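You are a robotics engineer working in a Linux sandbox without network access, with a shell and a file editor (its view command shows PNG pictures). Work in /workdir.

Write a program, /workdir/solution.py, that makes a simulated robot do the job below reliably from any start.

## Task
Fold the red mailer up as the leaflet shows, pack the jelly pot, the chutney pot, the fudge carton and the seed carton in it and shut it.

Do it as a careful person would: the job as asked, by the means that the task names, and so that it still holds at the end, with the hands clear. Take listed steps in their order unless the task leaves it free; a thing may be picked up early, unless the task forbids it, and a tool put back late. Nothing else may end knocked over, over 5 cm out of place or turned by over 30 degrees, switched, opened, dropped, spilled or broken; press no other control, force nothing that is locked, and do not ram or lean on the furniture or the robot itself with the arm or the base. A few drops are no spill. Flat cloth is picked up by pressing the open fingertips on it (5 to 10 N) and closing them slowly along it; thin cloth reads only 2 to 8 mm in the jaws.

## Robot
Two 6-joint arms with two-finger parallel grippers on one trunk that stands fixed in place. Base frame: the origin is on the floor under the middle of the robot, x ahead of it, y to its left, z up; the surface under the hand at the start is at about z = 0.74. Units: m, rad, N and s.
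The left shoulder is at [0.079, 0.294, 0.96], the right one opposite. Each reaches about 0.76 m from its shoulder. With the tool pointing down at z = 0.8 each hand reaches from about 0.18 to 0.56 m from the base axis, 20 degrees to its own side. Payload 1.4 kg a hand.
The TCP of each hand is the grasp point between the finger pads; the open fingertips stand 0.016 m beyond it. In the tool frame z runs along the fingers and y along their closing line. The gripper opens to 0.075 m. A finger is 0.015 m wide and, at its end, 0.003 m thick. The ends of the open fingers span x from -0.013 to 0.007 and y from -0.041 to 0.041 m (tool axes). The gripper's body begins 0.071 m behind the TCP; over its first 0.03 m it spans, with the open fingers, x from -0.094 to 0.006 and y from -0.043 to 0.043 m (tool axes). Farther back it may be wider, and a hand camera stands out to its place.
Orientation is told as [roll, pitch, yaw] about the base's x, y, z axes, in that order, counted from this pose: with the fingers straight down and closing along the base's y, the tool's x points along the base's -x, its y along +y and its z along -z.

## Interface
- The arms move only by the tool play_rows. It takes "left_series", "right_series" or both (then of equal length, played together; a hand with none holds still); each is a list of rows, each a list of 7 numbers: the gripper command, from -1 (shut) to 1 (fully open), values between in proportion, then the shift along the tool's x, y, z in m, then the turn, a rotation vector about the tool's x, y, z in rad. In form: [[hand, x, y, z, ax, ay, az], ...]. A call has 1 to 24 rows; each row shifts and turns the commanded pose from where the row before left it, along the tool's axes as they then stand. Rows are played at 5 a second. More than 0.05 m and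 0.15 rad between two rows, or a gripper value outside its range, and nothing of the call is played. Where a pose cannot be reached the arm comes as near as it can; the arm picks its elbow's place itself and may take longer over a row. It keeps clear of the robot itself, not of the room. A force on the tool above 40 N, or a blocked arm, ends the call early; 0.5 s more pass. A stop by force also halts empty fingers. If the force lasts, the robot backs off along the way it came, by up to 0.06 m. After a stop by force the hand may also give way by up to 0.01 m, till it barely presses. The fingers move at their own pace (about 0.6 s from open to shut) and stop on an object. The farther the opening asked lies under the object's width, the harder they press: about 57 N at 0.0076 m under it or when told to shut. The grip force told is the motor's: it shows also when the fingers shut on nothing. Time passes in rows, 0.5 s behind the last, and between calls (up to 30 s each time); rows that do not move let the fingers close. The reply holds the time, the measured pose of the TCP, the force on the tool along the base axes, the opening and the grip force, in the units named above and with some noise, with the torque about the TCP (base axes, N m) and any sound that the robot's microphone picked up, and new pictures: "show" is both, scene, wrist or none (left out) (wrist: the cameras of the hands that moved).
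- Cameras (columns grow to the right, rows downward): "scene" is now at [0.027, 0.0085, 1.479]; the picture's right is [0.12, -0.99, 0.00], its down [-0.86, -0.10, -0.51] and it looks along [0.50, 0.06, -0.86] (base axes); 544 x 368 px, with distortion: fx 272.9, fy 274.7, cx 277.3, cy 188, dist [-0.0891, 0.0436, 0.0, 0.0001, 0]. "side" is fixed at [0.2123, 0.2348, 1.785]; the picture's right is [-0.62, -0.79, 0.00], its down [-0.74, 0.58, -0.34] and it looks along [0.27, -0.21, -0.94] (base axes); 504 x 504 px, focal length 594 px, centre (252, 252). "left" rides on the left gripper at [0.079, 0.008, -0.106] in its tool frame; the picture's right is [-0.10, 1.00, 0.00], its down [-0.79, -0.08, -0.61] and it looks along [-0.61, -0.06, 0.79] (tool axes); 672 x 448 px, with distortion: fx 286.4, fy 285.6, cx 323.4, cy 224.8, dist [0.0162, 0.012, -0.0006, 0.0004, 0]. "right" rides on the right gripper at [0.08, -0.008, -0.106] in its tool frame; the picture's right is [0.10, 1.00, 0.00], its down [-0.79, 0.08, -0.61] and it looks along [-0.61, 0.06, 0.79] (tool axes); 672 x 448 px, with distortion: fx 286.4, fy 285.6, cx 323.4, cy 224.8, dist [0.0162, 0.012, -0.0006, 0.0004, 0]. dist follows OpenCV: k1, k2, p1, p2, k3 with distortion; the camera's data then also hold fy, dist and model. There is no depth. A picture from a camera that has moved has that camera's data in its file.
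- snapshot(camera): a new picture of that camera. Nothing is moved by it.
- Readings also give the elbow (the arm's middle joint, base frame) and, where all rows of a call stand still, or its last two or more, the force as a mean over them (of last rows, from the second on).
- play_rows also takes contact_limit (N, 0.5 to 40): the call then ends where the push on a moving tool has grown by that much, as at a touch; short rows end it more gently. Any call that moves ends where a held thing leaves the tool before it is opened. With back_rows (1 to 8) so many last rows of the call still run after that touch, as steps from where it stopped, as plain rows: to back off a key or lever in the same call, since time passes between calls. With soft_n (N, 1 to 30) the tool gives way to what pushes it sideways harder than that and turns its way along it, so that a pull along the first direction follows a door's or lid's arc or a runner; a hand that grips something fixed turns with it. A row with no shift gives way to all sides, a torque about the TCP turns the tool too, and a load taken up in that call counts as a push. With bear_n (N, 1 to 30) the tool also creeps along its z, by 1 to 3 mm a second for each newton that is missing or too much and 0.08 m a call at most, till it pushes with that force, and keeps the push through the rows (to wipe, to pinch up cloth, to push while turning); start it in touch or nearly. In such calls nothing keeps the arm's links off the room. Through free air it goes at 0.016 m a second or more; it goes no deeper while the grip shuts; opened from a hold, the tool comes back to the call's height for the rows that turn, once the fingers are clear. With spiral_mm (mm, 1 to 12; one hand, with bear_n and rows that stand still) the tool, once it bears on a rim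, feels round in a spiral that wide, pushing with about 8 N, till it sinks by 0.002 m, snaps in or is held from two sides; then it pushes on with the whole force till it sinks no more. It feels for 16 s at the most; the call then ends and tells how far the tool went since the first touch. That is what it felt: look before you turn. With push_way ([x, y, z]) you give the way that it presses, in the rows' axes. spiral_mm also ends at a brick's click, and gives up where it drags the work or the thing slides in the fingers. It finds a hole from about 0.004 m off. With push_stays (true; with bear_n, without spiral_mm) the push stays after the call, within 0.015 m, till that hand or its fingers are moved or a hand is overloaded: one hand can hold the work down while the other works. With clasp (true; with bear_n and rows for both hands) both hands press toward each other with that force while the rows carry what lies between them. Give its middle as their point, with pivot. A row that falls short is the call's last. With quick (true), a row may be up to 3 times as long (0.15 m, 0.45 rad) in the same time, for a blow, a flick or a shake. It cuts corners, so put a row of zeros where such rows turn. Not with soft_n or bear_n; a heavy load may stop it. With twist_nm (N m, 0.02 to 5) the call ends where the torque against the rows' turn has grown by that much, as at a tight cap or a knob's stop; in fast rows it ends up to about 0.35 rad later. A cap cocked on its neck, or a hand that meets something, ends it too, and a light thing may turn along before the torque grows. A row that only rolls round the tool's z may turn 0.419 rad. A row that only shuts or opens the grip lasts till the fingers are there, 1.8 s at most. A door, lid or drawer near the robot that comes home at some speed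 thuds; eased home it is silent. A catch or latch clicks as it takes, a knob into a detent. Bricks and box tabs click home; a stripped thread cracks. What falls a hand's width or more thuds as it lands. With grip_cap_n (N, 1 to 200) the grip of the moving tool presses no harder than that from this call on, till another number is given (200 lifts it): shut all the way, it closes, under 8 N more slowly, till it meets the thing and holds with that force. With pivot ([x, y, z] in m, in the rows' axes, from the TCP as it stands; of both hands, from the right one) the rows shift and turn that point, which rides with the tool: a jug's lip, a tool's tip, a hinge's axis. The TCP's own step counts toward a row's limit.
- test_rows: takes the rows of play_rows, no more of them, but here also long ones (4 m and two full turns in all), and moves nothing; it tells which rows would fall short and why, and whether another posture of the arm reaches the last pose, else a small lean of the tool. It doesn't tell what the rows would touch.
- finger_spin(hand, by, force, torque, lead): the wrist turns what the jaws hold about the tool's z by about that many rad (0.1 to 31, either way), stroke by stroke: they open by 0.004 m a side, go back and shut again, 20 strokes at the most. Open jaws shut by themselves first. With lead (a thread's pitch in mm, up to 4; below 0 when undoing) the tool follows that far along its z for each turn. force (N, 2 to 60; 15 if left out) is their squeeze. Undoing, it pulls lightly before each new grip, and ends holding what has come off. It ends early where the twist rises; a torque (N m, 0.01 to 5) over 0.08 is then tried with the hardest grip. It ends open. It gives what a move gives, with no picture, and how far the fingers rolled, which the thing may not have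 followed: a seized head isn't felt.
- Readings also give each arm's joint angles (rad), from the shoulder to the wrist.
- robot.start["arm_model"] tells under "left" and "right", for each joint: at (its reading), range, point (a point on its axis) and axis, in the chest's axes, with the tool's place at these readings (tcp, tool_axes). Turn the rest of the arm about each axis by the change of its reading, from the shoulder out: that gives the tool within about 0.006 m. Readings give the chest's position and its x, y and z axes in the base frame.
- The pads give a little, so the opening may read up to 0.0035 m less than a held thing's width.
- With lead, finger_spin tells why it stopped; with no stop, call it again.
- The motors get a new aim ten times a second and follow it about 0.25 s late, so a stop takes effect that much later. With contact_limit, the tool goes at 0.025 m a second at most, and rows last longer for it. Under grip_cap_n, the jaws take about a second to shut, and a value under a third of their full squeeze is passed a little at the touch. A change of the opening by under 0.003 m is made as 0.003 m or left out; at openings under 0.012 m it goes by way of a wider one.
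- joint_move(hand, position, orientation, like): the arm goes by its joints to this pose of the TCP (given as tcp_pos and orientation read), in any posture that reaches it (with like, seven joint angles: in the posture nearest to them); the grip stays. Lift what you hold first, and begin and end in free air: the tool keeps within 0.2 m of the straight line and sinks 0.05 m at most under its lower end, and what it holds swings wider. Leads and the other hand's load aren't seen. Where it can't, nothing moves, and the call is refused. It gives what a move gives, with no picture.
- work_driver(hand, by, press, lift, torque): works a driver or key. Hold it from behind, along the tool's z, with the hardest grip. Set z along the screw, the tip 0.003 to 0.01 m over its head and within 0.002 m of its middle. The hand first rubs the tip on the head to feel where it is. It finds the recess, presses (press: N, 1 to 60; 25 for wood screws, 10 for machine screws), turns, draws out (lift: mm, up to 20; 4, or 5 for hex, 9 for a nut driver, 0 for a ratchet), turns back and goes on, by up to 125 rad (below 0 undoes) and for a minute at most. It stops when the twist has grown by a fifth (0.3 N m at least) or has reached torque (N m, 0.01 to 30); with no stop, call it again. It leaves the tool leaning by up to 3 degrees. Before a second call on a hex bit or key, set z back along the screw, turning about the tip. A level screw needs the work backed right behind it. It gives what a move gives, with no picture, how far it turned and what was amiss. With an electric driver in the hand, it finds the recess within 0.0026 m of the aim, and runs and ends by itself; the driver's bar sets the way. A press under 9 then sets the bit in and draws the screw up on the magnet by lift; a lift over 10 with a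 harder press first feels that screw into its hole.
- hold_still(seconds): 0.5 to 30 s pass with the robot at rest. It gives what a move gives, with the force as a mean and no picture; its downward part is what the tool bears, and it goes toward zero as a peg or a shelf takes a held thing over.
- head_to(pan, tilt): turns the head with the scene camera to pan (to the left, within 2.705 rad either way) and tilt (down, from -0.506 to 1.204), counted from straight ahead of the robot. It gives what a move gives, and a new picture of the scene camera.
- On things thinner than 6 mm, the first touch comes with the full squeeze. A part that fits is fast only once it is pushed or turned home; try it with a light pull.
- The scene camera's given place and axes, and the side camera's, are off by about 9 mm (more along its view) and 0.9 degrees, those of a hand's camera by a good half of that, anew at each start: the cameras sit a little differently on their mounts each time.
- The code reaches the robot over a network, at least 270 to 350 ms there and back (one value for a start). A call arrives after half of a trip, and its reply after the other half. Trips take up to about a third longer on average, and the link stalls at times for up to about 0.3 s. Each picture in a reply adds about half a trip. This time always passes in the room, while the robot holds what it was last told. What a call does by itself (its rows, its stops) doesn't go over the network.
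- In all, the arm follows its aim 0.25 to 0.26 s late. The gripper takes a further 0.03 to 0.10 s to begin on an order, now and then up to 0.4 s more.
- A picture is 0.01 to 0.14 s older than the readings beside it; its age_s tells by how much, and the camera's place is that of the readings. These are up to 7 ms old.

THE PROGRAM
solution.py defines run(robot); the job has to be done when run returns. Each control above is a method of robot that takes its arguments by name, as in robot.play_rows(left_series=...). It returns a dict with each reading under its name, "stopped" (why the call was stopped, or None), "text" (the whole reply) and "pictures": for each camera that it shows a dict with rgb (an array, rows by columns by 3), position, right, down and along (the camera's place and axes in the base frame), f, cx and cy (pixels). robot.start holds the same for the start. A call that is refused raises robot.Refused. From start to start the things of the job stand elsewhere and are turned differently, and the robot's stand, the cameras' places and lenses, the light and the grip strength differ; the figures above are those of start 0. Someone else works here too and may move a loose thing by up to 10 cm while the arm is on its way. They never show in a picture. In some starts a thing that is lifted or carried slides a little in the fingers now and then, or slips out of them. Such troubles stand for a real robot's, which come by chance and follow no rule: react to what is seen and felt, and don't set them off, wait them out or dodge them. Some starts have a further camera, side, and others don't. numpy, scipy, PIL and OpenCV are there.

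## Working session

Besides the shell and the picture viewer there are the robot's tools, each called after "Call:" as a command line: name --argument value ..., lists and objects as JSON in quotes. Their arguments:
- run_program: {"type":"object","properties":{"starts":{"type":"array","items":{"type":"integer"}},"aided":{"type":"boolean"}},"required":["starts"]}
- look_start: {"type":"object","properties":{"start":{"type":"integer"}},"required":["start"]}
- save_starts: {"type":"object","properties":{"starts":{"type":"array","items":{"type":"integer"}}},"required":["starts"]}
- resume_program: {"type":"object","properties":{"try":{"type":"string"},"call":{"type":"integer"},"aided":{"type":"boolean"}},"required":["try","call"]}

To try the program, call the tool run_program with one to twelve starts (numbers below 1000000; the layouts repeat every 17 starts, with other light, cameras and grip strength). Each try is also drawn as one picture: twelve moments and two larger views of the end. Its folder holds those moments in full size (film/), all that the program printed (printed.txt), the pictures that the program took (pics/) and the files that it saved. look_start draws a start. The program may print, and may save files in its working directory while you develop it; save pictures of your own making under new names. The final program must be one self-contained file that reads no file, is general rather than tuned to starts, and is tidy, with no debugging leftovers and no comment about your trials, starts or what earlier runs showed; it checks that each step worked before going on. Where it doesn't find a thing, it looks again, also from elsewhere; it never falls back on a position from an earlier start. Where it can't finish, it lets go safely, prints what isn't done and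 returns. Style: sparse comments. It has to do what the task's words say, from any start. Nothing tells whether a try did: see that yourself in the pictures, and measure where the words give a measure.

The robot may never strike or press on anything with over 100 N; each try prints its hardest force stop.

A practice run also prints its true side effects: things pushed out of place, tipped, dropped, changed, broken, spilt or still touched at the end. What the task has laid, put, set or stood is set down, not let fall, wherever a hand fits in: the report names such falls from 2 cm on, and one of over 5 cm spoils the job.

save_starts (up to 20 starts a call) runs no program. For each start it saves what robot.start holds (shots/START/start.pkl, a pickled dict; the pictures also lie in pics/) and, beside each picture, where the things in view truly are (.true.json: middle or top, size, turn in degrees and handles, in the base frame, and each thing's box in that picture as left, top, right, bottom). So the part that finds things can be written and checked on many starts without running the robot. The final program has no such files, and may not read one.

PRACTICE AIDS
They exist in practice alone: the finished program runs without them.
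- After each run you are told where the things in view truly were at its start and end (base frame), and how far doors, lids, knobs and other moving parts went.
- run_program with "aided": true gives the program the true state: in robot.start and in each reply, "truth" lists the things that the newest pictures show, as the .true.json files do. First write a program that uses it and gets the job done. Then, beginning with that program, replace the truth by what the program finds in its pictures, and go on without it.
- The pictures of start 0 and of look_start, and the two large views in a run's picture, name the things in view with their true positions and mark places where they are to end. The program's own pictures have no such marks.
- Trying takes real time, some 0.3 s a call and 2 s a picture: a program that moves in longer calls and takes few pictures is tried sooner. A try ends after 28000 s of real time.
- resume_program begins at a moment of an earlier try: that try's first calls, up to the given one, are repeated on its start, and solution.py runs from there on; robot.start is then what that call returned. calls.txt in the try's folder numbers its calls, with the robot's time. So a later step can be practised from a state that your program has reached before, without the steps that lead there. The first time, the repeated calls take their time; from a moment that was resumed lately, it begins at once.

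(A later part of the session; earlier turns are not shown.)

```bash
cd /workdir && cat src/track.py src/scene.py
```

```text
def hand_hulls(p, R, gap):
    """Convex pieces that cover a gripper with its camera."""
    out = []
    for s in (-1, 1):
        rings = [[(x, s * (gap / 2 + y), z) for x in xs for y in (0, thick)] for xs, thick, z in
                 (((.006, -.005), .003, .016), ((.006, -.028), .008, -.008), ((.006, -.075), .028, -.06))]
        out += [rings[0] + rings[1], rings[1] + rings[2]]
    wide = max(.045, gap / 2 + .028)
    for xs, ys, zs in (((-.1, .008), (-wide, wide), (-.092, -.056)), ((-.075, -.013), (-.031, .031), (-.2, -.09)),
                       ((.07, .105), (-.022, .022), (-.135, -.1)), ((-.02, .08), (-.012, .012), (-.14, -.118))):
        out.append([(x, y, z) for x in xs for y in ys for z in zs])
    return [p + np.array(h) @ R.T for h in out]


def arm_hulls(hand, q):
    links = fk(hand, q, True)[2]
    ball = np.array([(x, y, z) for x in (-1, 0, 1) for y in (-1, 0, 1) for z in (-1, 0, 1) if x or y or z], float)
    ball /= np.linalg.norm(ball, axis=1, keepdims=True)
    return [np.r_[links[i][0] + ball * r, links[i + 1][0] + ball * r] for i, r in ((1, .06), (2, .065), (3, .058))]


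def redness(c):
    return np.log((c[..., 0] + 6) / (c[..., 1] + 6))


class View:
    """A picture, with its camera's true place p and axes R."""

    def __init__(self, name, pic, arms):
        self.name, self.rgb = name, np.asarray(pic['rgb'])
        self.img = cv2.GaussianBlur(self.rgb.astype(np.float32), (0, 0), .6)
        self.h, self.w = self.rgb.shape[:2]
        self.f = vec(pic['f'], pic.get('fy', pic['f']))
        self.c = vec(pic['cx'], pic['cy']) - .5
        self.k = np.array(pic.get('dist', np.zeros(5)), float)
        self.arms = {h: (arms.joints(h), arms.opening(h)) for h in SIDE}
        p, R = np.array(pic['position'], float), Rot.from_matrix(np.c_[pic['right'], pic['down'], pic['along']]).as_matrix()
        o, A = arms.reading(name) if name in SIDE else (0, np.eye(3))
        self.told = A.T @ (p - o), A.T @ R
        self.refresh()

    def mount(self, off):
        p, R = self.told
        return p + R @ off[:3], R @ rotv(off[3:6])

    def camera(self, off):
        p, R = self.mount(off)
        o, A = fk(self.name, self.arms[self.name][0], off=off) if self.name in SIDE else (0, np.eye(3))
        return o + A @ p, A @ R

    def refresh(self):
        """Places the camera, and marks as blind what the robot hides."""
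        self.p, self.R = self.camera(OFF[self.name])
        mask = np.zeros((self.h, self.w), np.uint8)
        for hand, (q, gap) in self.arms.items():
            hulls = hand_hulls(*fk(hand, q), gap)
            for hull in hulls[:5] if hand == self.name else hulls + arm_hulls(hand, q):
                Q = (hull - self.p) @ self.R
                if (Q[:, 2] > .02).sum() > 2:
                    px = np.clip(self.pixels(Q[Q[:, 2] > .02]), -3000, 3000)
                    cv2.fillConvexPoly(mask, cv2.convexHull(px.astype(np.int32)), 1)
        self.blind = cv2.dilate(mask, np.ones((9, 9), np.uint8))

    def pixels(self, Q):
        xy = Q[..., :2] / np.maximum(Q[..., 2:], 1e-3)
        r2 = np.minimum((xy ** 2).sum(-1, keepdims=True), 3.)
        k1, k2, p1, p2, k3 = self.k
        tang = 2 * xy * (xy @ vec(p2, p1))[..., None] + r2 * vec(p2, p1)
        return (xy * (1 + r2 * (k1 + r2 * (k2 + r2 * k3))) + tang) * self.f + self.c

    def project(self, P):
        return self.pixels((P - self.p) @ self.R)

    def on_level(self, px, z):
        K = np.array([[self.f[0], 0, self.c[0]], [0, self.f[1], self.c[1]], [0, 0, 1]])
        xy = cv2.undistortPoints(np.asarray(px, float).reshape(-1, 1, 2), K, self.k).reshape(-1, 2)
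        d = np.c_[xy, np.ones(len(xy))] @ self.R.T
        return self.p + d * ((z - self.p[2]) / d[:, 2:])

    def sample(self, px, img=None):
        grid = px.astype(np.float32).reshape(len(px), -1, 2)
        img = self.img if img is None else img
        out = cv2.remap(img, grid, None, cv2.INTER_LINEAR, borderMode=cv2.BORDER_CONSTANT, borderValue=(1, 1, 1))
        return out.reshape(px.shape[:-1] + img.shape[2:])

    def sees(self, px):
        return self.sample(px, self.blind) == 0


def visible_edges(view, m, panels):
    """The edge points that the view shows: panel, place on the blank, pixel, normal, pixels between points,
    and whether more card lies behind."""
    F, eye, bend = frames(m.ang), m.local(view.p), np.r_[0, [m.ang[n] for n in NAMES[1:]]][EDGE_HINGE]
    k = np.flatnonzero(panels[EDGE_PANEL] & ((EDGE_HINGE == 0) | (np.abs(bend) > 25)))
    panel, out = EDGE_PANEL[k], EDGE_OUT[k]
    up = np.array([(F[n][0].T @ (eye - F[n][1]))[2] > CARD / 2 for n in NAMES])[panel]
    flat = EDGE_AT[k] + CARD * np.outer(up, UP) + out * (.0024 * (.5 - up) * sd(bend[k]))[:, None]
    P, beyond, further = [place(F, panel, flat + d) for d in (0, .001 * out, .004 * np.cross(UP, out))]
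    px = view.project(m.world(P))
    across, along = view.project(m.world(beyond)) - px, view.project(m.world(further)) - px
    size = np.linalg.norm(along, axis=1) + 1e-9
    n = along[:, ::-1] * (1, -1) / size[:, None]
    width = (n * across).sum(1)
    ok = np.flatnonzero(view.sees(px) & (np.abs(width) > .03 * size) & ((m.world(P) - view.p) @ view.R[:, 2] > .04))
    hit = first_hit(F, eye, beyond[ok], panel[ok])
    ok, backed = ok[hit > .999], np.isfinite(hit[hit > .999])
    return panel[ok], flat[ok], px[ok], (n * np.sign(width)[:, None])[ok], size[ok], backed


def match_edges(view, m, reach, panels):
    """Looks across each visible edge for the end of the red or, with card behind it, for a step in the shade."""
    panel, flat, px, n, size, backed = visible_edges(view, m, panels)
    if not len(panel):
        return None
    s = np.arange(-reach - 4, reach + 4.1, .5)
    col = view.sample(px[:, None] + s[:, None] * n[:, None])
    red, shade = np.cumsum([np.clip((redness(col) - RED) / .25 + .5, 0, 1), np.log(col[..., 0] + 6)], 2)
    i = np.arange(8, len(s) - 8)
    within = (red[:, i - 1] - red[:, i - 7]) / 6
    step = np.abs(shade[:, i + 4] - shade[:, i] - shade[:, i - 1] + shade[:, i - 5]) / 4
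    score = within - (red[:, i + 3] - red[:, i]) / 3
    score = np.maximum(score, backed[:, None] * within * .9 * np.tanh(step / .2))
    near = score * np.exp(-.25 * (s[i] / max(reach, 3)) ** 2)
    k, best = np.arange(len(panel)), near.argmax(1)
    j = i[best]
    a, b = col[k, j - 5], col[k, j + 4]
    mix = ((col[k[:, None], j[:, None] + np.arange(-5, 5)] - b[:, None]) * (a - b)[:, None]).sum(2)
    mix = np.clip(mix / (((a - b) ** 2).sum(1)[:, None] + 1e-6), 0, 1)
    found = px + (s[j] - 2.75 + .5 * mix.sum(1))[:, None] * n
    good = (score[k, best] > .5) & view.sees(found + 3 * n)
    close = (score * np.exp(-.5 * (s[i] / np.clip(size / 2, 1.2, 5)[:, None]) ** 2)).max(1)
    support = (close - .4 - .6 * (1 - within.max(1))) @ np.minimum(size / 4, 1)
    return dict(panel=panel[good], flat=flat[good], px=found[good], n=n[good], tried=panel, support=support)


def support(m, views, panels):
    """How well the pictures bear out the edges of these panels."""
    matches = [match_edges(v, m, 3 if v.name == 'scene' else 8, panels) for v in views]
    return sum(e['support'] for e in matches if e)


ALL = carried_by(['base'])
RED = .6
SURE = .5
APEX = vec(.006, .0012, .016)
OFF_SD = np.r_[.007, .007, .009, np.radians([.6, .6, .6, .7, .5, .6, 2, 2, 2.3]), .007, .005, .003, np.radians([.8, .8, .1])]
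JITTER_SD = np.r_[[.0008] * 3, np.radians([.16] * 3)]


def fingertips(views):
    """The pixels of a hand's two open fingertips: the tops of what stays grey in all its pictures."""
    view, out = views[0], []
    warm = np.mean([v.img[..., 0] - .6 * v.img[..., 2] for v in views], 0)
    for guess in view.pixels((open_tips(view) - view.told[0]) @ view.told[1]):
        corner = guess.astype(int) - (55, 60)
        crop = warm[corner[1]:corner[1] + 130, corner[0]:corner[0] + 110]
        level = np.percentile(crop, (4, 70)).mean()
        fine = cv2.resize(crop, None, fx=4, fy=4, interpolation=cv2.INTER_CUBIC) < level
        parts = cv2.connectedComponents(fine.astype(np.uint8))[1]
        body = parts == np.bincount(parts[-8:][fine[-8:]], minlength=2).argmax()
        top = np.argmax(body.sum(1) >= 8)
        if top < 8 or not 8 < body[top + 24:top + 25].sum() < 80:
            return None
        out.append(corner + (vec(np.nonzero(body[top:top + 12])[1].mean() + .5, top) / 4 - .5))
    return np.array(out)


def open_tips(view):
    return np.array([APEX * (1, s, 1) + (0, s * view.arms[view.name][1] / 2, 0) for s in (-1, 1)])


def fit(m, views, free, reaches=(14, 8, 4, 3), tips=None, panels=ALL):
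    """Fits the mailer's free values (name: how far each may be off) to its edges in the views.
    With tips, each hand's fingertip pixels, it also fits OFF."""
    cameras = [] if tips is None else sorted({v.name for v in views})
    n, k = len(free), len(free) + 18 * len(cameras)
    sd = np.r_[list(free.values()), np.tile(OFF_SD, len(cameras)), np.tile(JITTER_SD, len(views))]
    x, eye = np.zeros(len(sd)), np.eye(len(sd))
    at = {name: np.arange(18) + n + 18 * i for i, name in enumerate(cameras)}
    for name in cameras:
        x[at[name]] = OFF[name]

    def mailer(x):
        return m.moved(**dict(zip(free, x)))

    def aim(i, x):
        v, y = views[i], x[k + 6 * i:k + 6 * i + 6]
        p, R = v.camera(x[at[v.name]] if cameras else OFF[v.name])
        return p + R @ (y[:3] - np.cross(y[3:], (0, 0, .14))), R @ rotv(y[3:])

    def miss(v, e, P, p, R):
        return ((v.pixels((P - p) @ R) - e['px']) * e['n']).sum(1)

    def tip_miss(v, x):
        p, R = v.mount(x[at[v.name]])
        return (v.pixels((open_tips(v) - p) @ R) - tips[v.name]).ravel()

    for reach in reaches:
        for i, v in enumerate(views):
            if cameras:
                OFF[v.name][:] = x[at[v.name]]
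                v.refresh()
            v.p, v.R = aim(i, x)
            v.edges = match_edges(v, mailer(x), reach, panels)
        for scale in (reach / 2, reach / 4, max(reach / 8, .6)):
            H, g = np.diag(1 / sd ** 2), x / sd ** 2
            shapes = [(s, frames(s.ang)) for s in [mailer(x)] + [mailer(x + eye[j] * sd[j] * 1e-3) for j in range(n)]]
            for i, v in enumerate(views):
                if v.edges and len(v.edges['px']):
                    e, own = v.edges, np.r_[at.get(v.name, []), k + 6 * i + np.arange(6)].astype(int)
                    P, *others = [s.world(place(F, e['panel'], e['flat'])) for s, F in shapes]
                    here = aim(i, x)
                    r = e['miss'] = miss(v, e, P, *here)
                    J = [miss(v, e, Q, *here) for Q in others] + [miss(v, e, P, *aim(i, x + eye[j] * sd[j] * 1e-3)) for j in own]
                    own = np.r_[np.arange(n), own]
                    J = (np.array(J) - r).T / (sd[own] * 1e-3)
                    w = 1 / (1 + (r / scale) ** 2) ** 2 / max(2 * scale, 2.5) ** 2
                    H[np.ix_(own, own)] += J.T @ (J * w[:, None])
                    g[own] += J.T @ (r * w)
            for name in tips or ():
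                v, own = next(v for v in views if v.name == name), at[name]
                r = tip_miss(v, x)
                J = (np.array([tip_miss(v, x + eye[j] * sd[j] * 1e-3) for j in own]) - r).T / (sd[own] * 1e-3)
                H[np.ix_(own, own)] += J.T @ J / 1.2 ** 2
                g[own] += J.T @ r / 1.2 ** 2
            x = x - np.linalg.solve(H, g)
    for name in cameras:
        OFF[name][:] = x[at[name]]
    out = mailer(x)
    out.spread = dict(zip(free, np.sqrt(np.diag(np.linalg.inv(H)))))
    out.hits, out.tried = np.zeros(len(NAMES)), np.zeros(len(NAMES))
    for i, v in enumerate(views):
        v.jitter = x[k + 6 * i:k + 6 * i + 6]  #D
        if v.edges and len(v.edges['px']):
            out.hits += np.bincount(v.edges['panel'][np.abs(v.edges['miss']) < 1.5], minlength=len(NAMES))
            out.tried += np.bincount(v.edges['tried'], minlength=len(NAMES))
    out.share = out.hits.sum() / max(out.tried.sum(), 100)
    return out


def top_view(view, xs, ys, z):
    """The picture laid on a level, rows along x and columns along y, and where it shows that level."""
    px = view.project(np.stack(np.broadcast_arrays(xs[:, None], ys, z), -1))
    return view.sample(px), view.sees(px)


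def find_blank(view, cell=.005):
    xs, ys = np.arange(-.1, .95, cell), np.arange(-.65, .65, cell)
    colour, seen = top_view(view, xs, ys, TABLE + CARD)
    red = (np.where(redness(colour) > RED, 1, -1) * seen).astype(np.float32)
    best, half = (0, None), int(.32 / cell)
    for yaw in range(-180, 180, 4):
        shape = np.zeros((2 * half + 1,) * 2, np.uint8)
        for *_, poly in PANELS.values():
            cv2.fillPoly(shape, [np.round((poly @ rz(yaw)[:2, :2].T)[:, ::-1] / cell + half).astype(np.int32)], 1)
        weights = 2. * shape - cv2.dilate(shape, np.ones((9, 9), np.uint8))
        _, score, _, (j, i) = cv2.minMaxLoc(cv2.matchTemplate(red, weights.astype(np.float32), cv2.TM_CCORR))
        if score / np.abs(weights).sum() > best[0]:
            best = score / np.abs(weights).sum(), Mailer((xs[i + half], ys[j + half], TABLE), yaw)
    return best[1] if best[0] > .45 else None


def adjust(m, views, before, expected):
    """Seeks the hinges that were worked on between where they stood and where they should stand, then fits all."""
    moved = carried_by(expected)
    if expected:
        m = max((m.moved(**{n: f * (before[n] - a) for n, a in expected.items()}) for f in np.arange(0, 1.01, .1)),
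                key=lambda m: support(m, views, moved))
    for name in [name for name in expected if 'top' not in name]:
        panels, low, high = carried_by([name]), *sorted((before[name], expected[name]))
        turns = np.arange(low - 15, high + 20, 2 if panels.sum() > 3 else 4) - m.ang[name]
        m = max((m.moved(**{name: t}) for t in turns),
                key=lambda m: support(m, views, panels) - .03 * abs(m.ang[name] - expected[name]))
    free = {name: 5 if name in expected or abs(a) > 3 else .7 for name, a in m.ang.items()}
    m = fit(m, views, dict(x=.01, y=.01, yaw=3, **free), (9, 5, 3))
    m.support = support(m, views, ALL)
    return m


def track(m, views, guesses):
    """The mailer as the views show it, from how it was and from guesses of what its hinges stand at now.
    It is sought all round if it isn't about where it was."""
    def placed(angles, shift=(0, 0), loose=1):
        moved = carried_by(angles)
        guess = Mailer(m.o, m.yaw, {**m.ang, **angles}).moved(*shift)
        return fit(guess, views[:1], dict(x=.01 * loose, y=.01 * loose, yaw=4 * loose), (12, 8, 4)[loose == 1:],
                   panels=ALL if moved.sum() > 8 else ~moved)

    found = [adjust(placed(angles), views, m.ang, angles) for angles in guesses]
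    if max(f.share for f in found) < SURE:
        grid = np.arange(-.09, .1, .03)
        for angles in guesses:
            others = [placed(angles, (x, y), 3) for x in grid for y in grid]
            others.sort(key=lambda o: -support(o, views[:1], ALL))
            others = [o for k, o in enumerate(others) if all(np.linalg.norm(o.o - p.o) > .006 for p in others[:k])]
            found += [adjust(o, views, m.ang, angles) for o in others[:3]]
    return max(found, key=lambda f: f.support - 150 * np.linalg.norm(f.o - m.o))


def tints(colour):
    return -np.diff(np.log(colour + 6), axis=-1)


def wood_tint(view):
    """The table's tint and brightness in this picture."""
    colour, seen = top_view(view, np.arange(.3, .6, .01), np.arange(-.55, .55, .01), TABLE)
    colour = colour[seen & (redness(colour) < .45) & (tints(colour)[..., 1] > .25)]
    return (np.median(tints(colour), 0), np.median(colour[:, 1])) if len(colour) > 20 else (vec(.25, .45), 110.)


class Table:
    """The top's near and side edges, and the two ends of the leaflet's foot."""

    def __init__(self, view, cell=.004):
        xs, ys = np.arange(.1, .9, cell), np.arange(-.8, .8, cell)
        colour, seen = top_view(view, xs, ys, TABLE)
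        tint, bright = wood_tint(view)
        off, lit = tints(colour) - tint, colour[..., 1] / bright
        wood = (np.abs(off) < (.1, .17)).all(2) & (lit > .3)
        pale = (off[..., 1] < -.2) & (lit > .9)
        seen &= redness(colour) < RED

        def edge(places, wood, lit, seen):
            """The first of the places where the wood ends or suddenly gets darker."""
            both = seen[3:] & seen[:-3]
            gone = ((~wood[3:] | (lit[3:] < .75 * lit[:-3])) & both).sum(1) > .6 * np.maximum(both.sum(1), 16)
            return places[2 + np.argmax(np.r_[gone[:-1], True])]

        rows, columns = np.flatnonzero(xs < .37)[::-1], np.abs(ys) < .4
        self.near = edge(xs[rows], *[a[rows][:, columns] for a in (wood, lit, seen)])
        rows = (xs > .35) & (xs < .8)
        self.left, self.right = [edge(ys[c], *[a[rows].T[c] for a in (wood, lit, seen)])
                                 for c in (np.flatnonzero(ys > .47), np.flatnonzero(ys < -.47)[::-1])]
        pale &= (xs > .5)[:, None] & (ys < self.left - .03) & (ys > self.right + .03)
        _, parts, stats, _ = cv2.connectedComponentsWithStats(pale.astype(np.uint8))
        self.foot = np.array([(.9, self.right), (.9, self.left)])
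        if len(stats) > 1 and stats[1:, 4].max() * cell ** 2 > .008:
            sheet = parts == 1 + stats[1:, 4].argmax()
            hull = cv2.convexHull(np.argwhere(sheet))[:, 0] * cell + (xs[0], ys[0])
            hull = cv2.approxPolyDP(hull.astype(np.float32), .012, True)[:, 0]
            ends = [e for e in np.stack([hull, np.roll(hull, 1, 0)], 1) if abs(e[0, 1] - e[1, 1]) > .2]
            if ends:
                self.foot = min(ends, key=lambda e: e[:, 0].sum()).astype(float)
                self.foot = self.foot[self.foot[:, 1].argsort()]

    def far(self, y):
        """How far ahead the top is free."""
        (x0, y0), (x1, y1) = self.foot
        return np.interp(y, (y0 - .1, y0 - .03, y1 + .03, y1 + .1), (.9, x0, x1, .9))

    def holds(self, p, rim=0.):
        x, y = p[..., 0], p[..., 1]
        return (x > self.near + rim) & (x < self.far(y) - rim) & (y < self.left - rim) & (y > self.right + rim)


# Length, width, height; the label's half sizes; the tints of the rim round it and of the sides, against the wood.
GOODS = {'jelly pot': ((.044, .044, .032), (.0165, .0165), (-.06, .17), (-.03, .2)),
         'chutney pot': ((.044, .044, .032), (.0165, .0165), (-.5, .02), (-.35, .05)),
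         'fudge carton': ((.06, .034, .02), (.025, .0115), (-.18, -.25), (-.1, -.14)),
         'seed carton': ((.056, .038, .018), (.023, .012), (-.42, -.07), (-.32, .04))}
LABEL = (-.22, -.355)


def outline(name, half, yaw):
    turn = np.radians(np.arange(0, 360, 15))
    shape = np.c_[np.cos(turn), np.sin(turn)] if 'pot' in name else np.array([(1, 1), (1, -1), (-1, -1), (-1, 1)])
    return (shape * half) @ rz(yaw)[:2, :2].T


def match_good(view, name, near, reach=.02, cell=.00125):
    """How badly a good's picture fits near a point (0: perfectly, 1: like bare wood), its place and its yaw."""
    (length, width, height), label, rim, sides = GOODS[name]
    half, top = int(.062 / cell), near + UP * height
    grid = np.arange(-half - int(reach / cell), half + int(reach / cell) + 1) * cell
    colour, seen = top_view(view, top[0] + grid, top[1] + grid, top[2])
    tint = np.clip(tints(colour) - wood_tint(view)[0], -.55, .3)
    picture = np.dstack([tint, (tint ** 2).sum(2), np.ones(seen.shape)]) * (seen & (redness(colour) < RED + .1))[..., None]
    foot, blur = (view.p - top)[:2] * height / (view.p[2] - near[2]), np.linalg.norm(view.p - top) / view.f[0] / cell

    def paint(layers):
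        drawn = np.zeros((2 * half + 1, 2 * half + 1, 2), np.float32)
        for points, value in layers:
            cv2.fillConvexPoly(drawn, cv2.convexHull(np.round((points[:, ::-1] / cell + half) * 16).astype(np.int32)), value, shift=4)
        return drawn

    def at(yaw):
        shape, around = [outline(name, (length / 2 + d, width / 2 + d), yaw) for d in (0, .007)]
        skirt = np.r_[shape, shape + foot * (.25 if 'pot' in name else 1)]
        model = cv2.GaussianBlur(paint([(skirt, sides), (shape, rim), (outline(name, label, yaw), LABEL)]), (0, 0), .9 * blur)
        layers = [(np.r_[around, around + foot], 0 if 'pot' in name else 1)]
        window = paint(layers + [(np.r_[shape, around - .007 * unit(foot)], 1)])[..., :1]
        strength = (model ** 2).sum(2, keepdims=True)
        weights = np.dstack([-2 * model, np.ones(window.shape), .4 * strength]) * window / (strength * window).sum()
        miss = .6 + cv2.matchTemplate(picture.astype(np.float32), weights.astype(np.float32), cv2.TM_CCORR)
        i, j = np.unravel_index(miss.argmin(), miss.shape)
        return miss[i, j], near + (grid[i + half], grid[j + half], 0), yaw

    best = min(map(at, [0] if 'pot' in name else range(0, 180, 15)), key=lambda b: b[0])
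    return best if 'pot' in name else min(map(at, best[2] + np.arange(-8, 9, 2)), key=lambda b: b[0])


def within_reach(p):
    return np.hypot(p[0] - .06, abs(p[1]) - .3) < .68


def find_goods(view, table, names, cell=.003):
    """The places and yaws of those of the named goods that the picture shows on the table."""
    xs, ys = np.arange(table.near, .8, cell), np.arange(table.right, table.left, cell)
    colour, seen = top_view(view, xs, ys, TABLE + .025)
    tint, bright = wood_tint(view)
    pale = seen & (tints(colour)[..., 1] < tint[1] - .17) & (colour[..., 1] > .8 * bright) & (redness(colour) < tint[0] - .08)
    _, _, stats, middles = cv2.connectedComponentsWithStats(cv2.morphologyEx(pale.astype(np.uint8), cv2.MORPH_CLOSE, np.ones((3, 3))))
    spots = [vec(xs[int(i)], ys[int(j)], TABLE) for (j, i), area in zip(middles, stats[:, 4] * cell ** 2) if 2e-4 < area < .005]
    tries = [(*match_good(view, name, spot, cell=.002), name) for spot in spots if table.holds(spot, .015) and within_reach(spot) for name in names]
    found = {}
    for miss, at, yaw, name in sorted(tries, key=lambda t: t[0]):
        if miss < .35 and name not in found and all(np.linalg.norm(at - other) > .036 for other, _ in found.values()):
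            found[name] = at, yaw
    return found
```

```bash
cd /workdir; cat lg; cat tmp/st.py; cat tmp/looks.py; ls runs/062 runs/062/* | head -40
```

```text
lt 0 x-face contact marginal)
#!/bin/bash
# lg run from to : compact log
sed -n "/== $2/,/== ${3:-zzzz}/p" runs/$1/log.txt | cut -c1-210 | sed 's/  */ /g; s/\[ /[/g; s/\. / /g; s/\.\]/]/g; s/ y-\?0 t0//; s/M\[-\?[01] -\?[01] [012]\] |//'
import os
os.environ['SRC']='kin model track scene motion plan job goods drag fold walls pack lid'
exec(open('/workdir/dev.py').read())
def say(*a,**k): pass
def unplain(v):
    if isinstance(v, tuple) and v and isinstance(v[0], str) and v[0] in ('Mailer', 'Table'):
        o = object.__new__(globals()[v[0]]); o.__dict__.update(v[1]); return o
    return v
_logs={}
def job_at(run,n,cls=None):
    if run not in _logs: _logs[run]=load(run)
    e=[e for e in _logs[run] if e['n']==n][-1]; d=e['state']
    for c in OFF: OFF[c][:]=d['off'][c]
    j=(cls or LAST)(types.SimpleNamespace(start=e['r']))
    j.arms.aim,j.arms.sent,j.arms.lead,j.arms.gap=d['arms']
    for k,v in d['job'].items(): setattr(j,k,unplain(v))
    j.T=d['T']
    return j
LAST=[globals()[n] for n in ('Folding','Walls','Packing','Closing') if n in globals()][-1]
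exec(open('/workdir/tmp/st.py').read())
def looks(run):
    """Each recorded look: n, expectation, prior box, truth, views."""
    L=_logs.setdefault(run,load(run)); out=[]
    for d in unpickle(f'/workdir/runs/{run}/state.pkl'):
        if 'look' in d:
            for c in OFF: OFF[c][:]=d['off'][c]
            es=[]
            for e in reversed([e for e in L if e['n']<=d['n']]):
                if e['call']!='snapshot': break
                es.append(e)
                if 'scene' in e['r']['pictures']: break
            out.append(types.SimpleNamespace(n=d['n'],free=d['look'],others=d.get('others',()),fresh=d.get('fresh'),prior=unplain(d.get('prior') or d['job']['box']),truth=unplain(d['truth']),es=es[::-1],off=d['off'],job=d['job']))
    return out
def views(l):
    for c in OFF: OFF[c][:]=l.off[c]
    return [v for e in l.es for v in views_of(e)]
if __name__=="__main__":
    LL=looks(sys.argv[1]); ims=[]
    for l in LL:
        if str(l.n) in sys.argv[2:]:
            V_=views(l)
            for v in V_:
                im=draw(v,l.truth,2 if v.name=='scene' else 1)
                if v.name=='scene':
                    c=(v.project(l.truth.o[None]+UP*.04)[0]*2).astype(int); im=cv2.resize(im[max(0,c[1]-130):c[1]+110,c[0]-180:c[0]+180],(540,360))
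                else: im=cv2.resize(im,(540,360),interpolation=cv2.INTER_AREA)
                ims.append(im)
            ims+=[np.zeros((360,540,3),np.uint8)]*(3-len(V_))
    if ims: tile(ims,3)ls: cannot access 'runs/062': No such file or directory
ls: cannot access 'runs/062/*': No such file or directory
```

```bash
cd /workdir && ls runs | tail -20; ls runs/062_start9 | head; cat dev.py; cat tmp/tr.py; head -c 1500 runs/062_start9/calls.txt; cat tmp/hist.py
```

```text
058_start114
058_start115
058_start116
058_start3
058_start9
059_start0
059_start14
059_start9
060_start14
060_start2
060_start9
061_start9
062_start0
062_start11
062_start12
062_start14
062_start2
062_start3
062_start5
062_start9
calls.txt
film
film.png
log.pkl
log.txt
pics
printed.txt
solution.py
state.pkl
import pickle, sys, time, types, os
for _f in os.environ.get('SRC','kin model track scene motion plan').split():
    exec(open(f'/workdir/src/{_f}.py').read())
np.set_printoptions(precision=2,suppress=True,linewidth=200)
def unpickle(f):
    out=[]
    with open(f,'rb') as f:
        while f.peek(1): out.append(pickle.load(f))
    return out
def load(run):
    out=unpickle(f'/workdir/runs/{run}/log.pkl'); now={}
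    st={d['n']:d for d in unpickle(f'/workdir/runs/{run}/state.pkl')} if os.path.exists(f'/workdir/runs/{run}/state.pkl') else {}
    for e in out:
        now={**now,**e['r']}
        for k in ('pictures','truth','heard'): now[k]=e['r'].get(k)
        e['r']=now; e['state']=st.get(e['n'])
    return out
def arms_of(e):
    a=Arms(types.SimpleNamespace(start=e['r']))
    if e.get('state'): a.lead=e['state']['arms'][2]
    return a
def views_of(e):
    a=arms_of(e); out=[View(c,p,a) for c,p in (e['r'].get('pictures') or {}).items()]
    for v in out: v.n=e['n']
    return out
AB={'front wall':'front','back wall':'back','lid':'lid','tuck flap':'tuck'}
for a,n in(('right','R'),('left','L')):
    AB.update({f'{a} front ear':'fear'+n,f'{a} back ear':'bear'+n,f'{a} outer wall':'outer'+n,f'{a} wall top':'top'+n,f'{a} inner wall':'inner'+n,f'{a} lid wing':'wing'+n})
def truth(T,old=None):
    ang=dict(old.ang) if old else {}; m=old
    for t in T or []:
        if t['name']=='red mailer': m=Mailer(vec(*t['centre'][:2],.74),t['yaw'])
        elif 'now' in t: ang[AB[t['name'][11:]]]=t['now']
    return Mailer(m.o,m.yaw,ang)
def reset():
    for o in OFF.values(): o[:]=0
def draw(v,m,sc=1):
    im=cv2.resize(v.rgb,None,fx=sc,fy=sc,interpolation=cv2.INTER_CUBIC)
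    F=frames(m.ang); eye=m.local(v.p)
    for c in cv2.findContours(v.blind.astype(np.uint8),cv2.RETR_LIST,cv2.CHAIN_APPROX_NONE)[0]: cv2.polylines(im,[(c*sc).astype(np.int32)],True,(0,120,255),1)
    for p in visible_edges(v,m,ALL)[2]:
        if np.abs(p).max()<2000: cv2.circle(im,tuple(((p+.5)*sc).astype(int)),1,(255,255,0),-1)
    if getattr(v,'edges',None) and 'miss' in v.edges:
        for p,r in zip(v.edges['px'],v.edges['miss']): cv2.circle(im,tuple(((p+.5)*sc).astype(int)),1,(0,255,0) if abs(r)<1.5 else (255,0,255),-1)
    return im
def tile(ims,cols,out='/workdir/tmp/a.png'):
    h=max(i.shape[0] for i in ims);w=max(i.shape[1] for i in ims)
    W=np.zeros((h*((len(ims)+cols-1)//cols),w*cols,3),np.uint8)
    for k,i in enumerate(ims): W[k//cols*h:k//cols*h+i.shape[0],k%cols*w:k%cols*w+i.shape[1]]=i
    cv2.imwrite(out,W[...,::-1])
__name__='x'
exec(open('/workdir/tmp/looks.py').read())
def fresh(l):
    return {AB[t['name'][11:]] for e in l.es for t in e['r'].get('truth') or [] if 'now' in t}
def guesses_of(l):
    if l.free==dict(base=15): return [dict(base=b) for b in (0,34)]
    g=[l.free,*l.others]
    return [{k:(dict(outer=58,top=38,inner=66)[k[:-1]] if a in (44,29,68) and k[:-1] in ('outer','top','inner') else a) for k,a in d.items()} for d in g]
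def evaluate(run,only=None,verbose=False):
    n=0
    for l in looks(run):
        if only and l.n not in only: continue
        V_=views(l); prior=l.prior
        t=time.time(); m=track(prior,V_,guesses_of(l)); t=time.time()-t; T=l.truth; fr=fresh(l)|{'base'}; n+=1
        d=T.local(m.o)*1e3; bad={k:m.ang[k]-T.ang[k] for k in fr if abs(m.ang[k]-T.ang[k])>6}
        if only or verbose or bad or np.abs(d).max()>5 or m.share<.45:
            print(run[4:],l.n,f'{len(V_)}v {t:.1f}s d[{d[0]:.0f} {d[1]:.0f}] y{wrap(m.yaw-T.yaw,180):.1f} share {m.share:.2f} sup {m.support:.0f}',' '.join(f'{k}:{a:.0f}' for k,a in l.free.items()),'|',' '.join(f"{k}={T.ang[k]:.0f}{e:+.0f}" for k,e in bad.items()),flush=True)
    print(run,n,'looks')
    return m,V_
if len(sys.argv)>1:
    only=[int(a) for a in sys.argv[2:]]
    m,V_=evaluate(sys.argv[1],only)
    if only: tile([draw(v,m,2 if v.name=='scene' else 1)[100:548,200:872] if v.name=='scene' else draw(v,m) for v in V_],2)
1 1.2 s hold_still
2 6.2 s play_rows
3 9.9 s play_rows
4 11.3 s head_to
5 11.8 s snapshot
6 16.2 s play_rows
7 16.6 s snapshot
8 20.8 s play_rows
9 21.1 s snapshot
10 23.3 s play_rows
11 23.7 s snapshot
12 26.9 s play_rows
13 27.2 s snapshot
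14 29.7 s play_rows
15 30.0 s snapshot
16 32.6 s play_rows
17 33.0 s snapshot
18 35.8 s play_rows
19 36.1 s snapshot
20 38.4 s play_rows
21 38.7 s snapshot
22 40.9 s play_rows
23 41.2 s snapshot
24 44.5 s play_rows
25 44.8 s snapshot
26 47.4 s play_rows
27 47.8 s snapshot
28 51.0 s play_rows
29 51.3 s snapshot
30 57.0 s play_rows
31 61.0 s play_rows
32 61.4 s snapshot
33 65.6 s play_rows
34 65.9 s snapshot
35 68.2 s play_rows
36 68.5 s snapshot
37 71.7 s play_rows
38 72.0 s snapshot
39 74.4 s play_rows
40 74.8 s snapshot
41 77.4 s play_rows
42 77.7 s snapshot
43 80.6 s play_rows
44 81.0 s snapshot
45 83.2 s play_rows
46 83.5 s snapshot
47 85.7 s play_rows
48 86.1 s snapshot
49 89.3 s play_rows
50 89.6 s snapshot
51 92.2 s play_rows
52 92.5 s snapshot
53 95.8 s play_rows
54 96.1 s snapshot
55 101.8 s play_rows
56 103.1 s head_to
57 103.6 s snapshot
58 108.5 s hold_still
59 108.8 s snapshot
60 109.5 s snapshot
61 114.5 s play_rows
62 114.9 s snapshot
63 116.1 s play_rows
64 117.3 s play_rows
65 119.0 s play_rows
66 122.5 s play_rows
67 123.9 s play_rows
68 126.4 s play_rows
69 127.6 s play_rows
70 128.8 s play_rows
71 130.5 s play_rows
72 131.9 s play_rows
73 133.3 s play_rows
74 136.4 s play_rows
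75 136.7 s snapshot
76 137.5 s snapshot
77 # hist.py RUN name... : fresh true angles over time
exec(open('/workdir/dev.py').read())
L=unpickle(f'/workdir/runs/{sys.argv[1]}/log.pkl'); 
if isinstance(L[0],list): L=L[0]
names=[a for a in sys.argv[2:] if not a.isdigit()]; rng=[int(a) for a in sys.argv[2:] if a.isdigit()] or [0,9999]
for name in names:
    last=None; out=[]
    for e in L:
        for t in e['r'].get('truth') or []:
            if 'now' in t and AB[t['name'][11:]]==name and (last is None or abs(t['now']-last)>.35) and rng[0]<=e['n']<=rng[1]:
                last=t['now']; out.append(f"{e['n']}@{e['r'].get('t',0):.0f}:{last:.1f}")
    print(name,' '.join(out))
```

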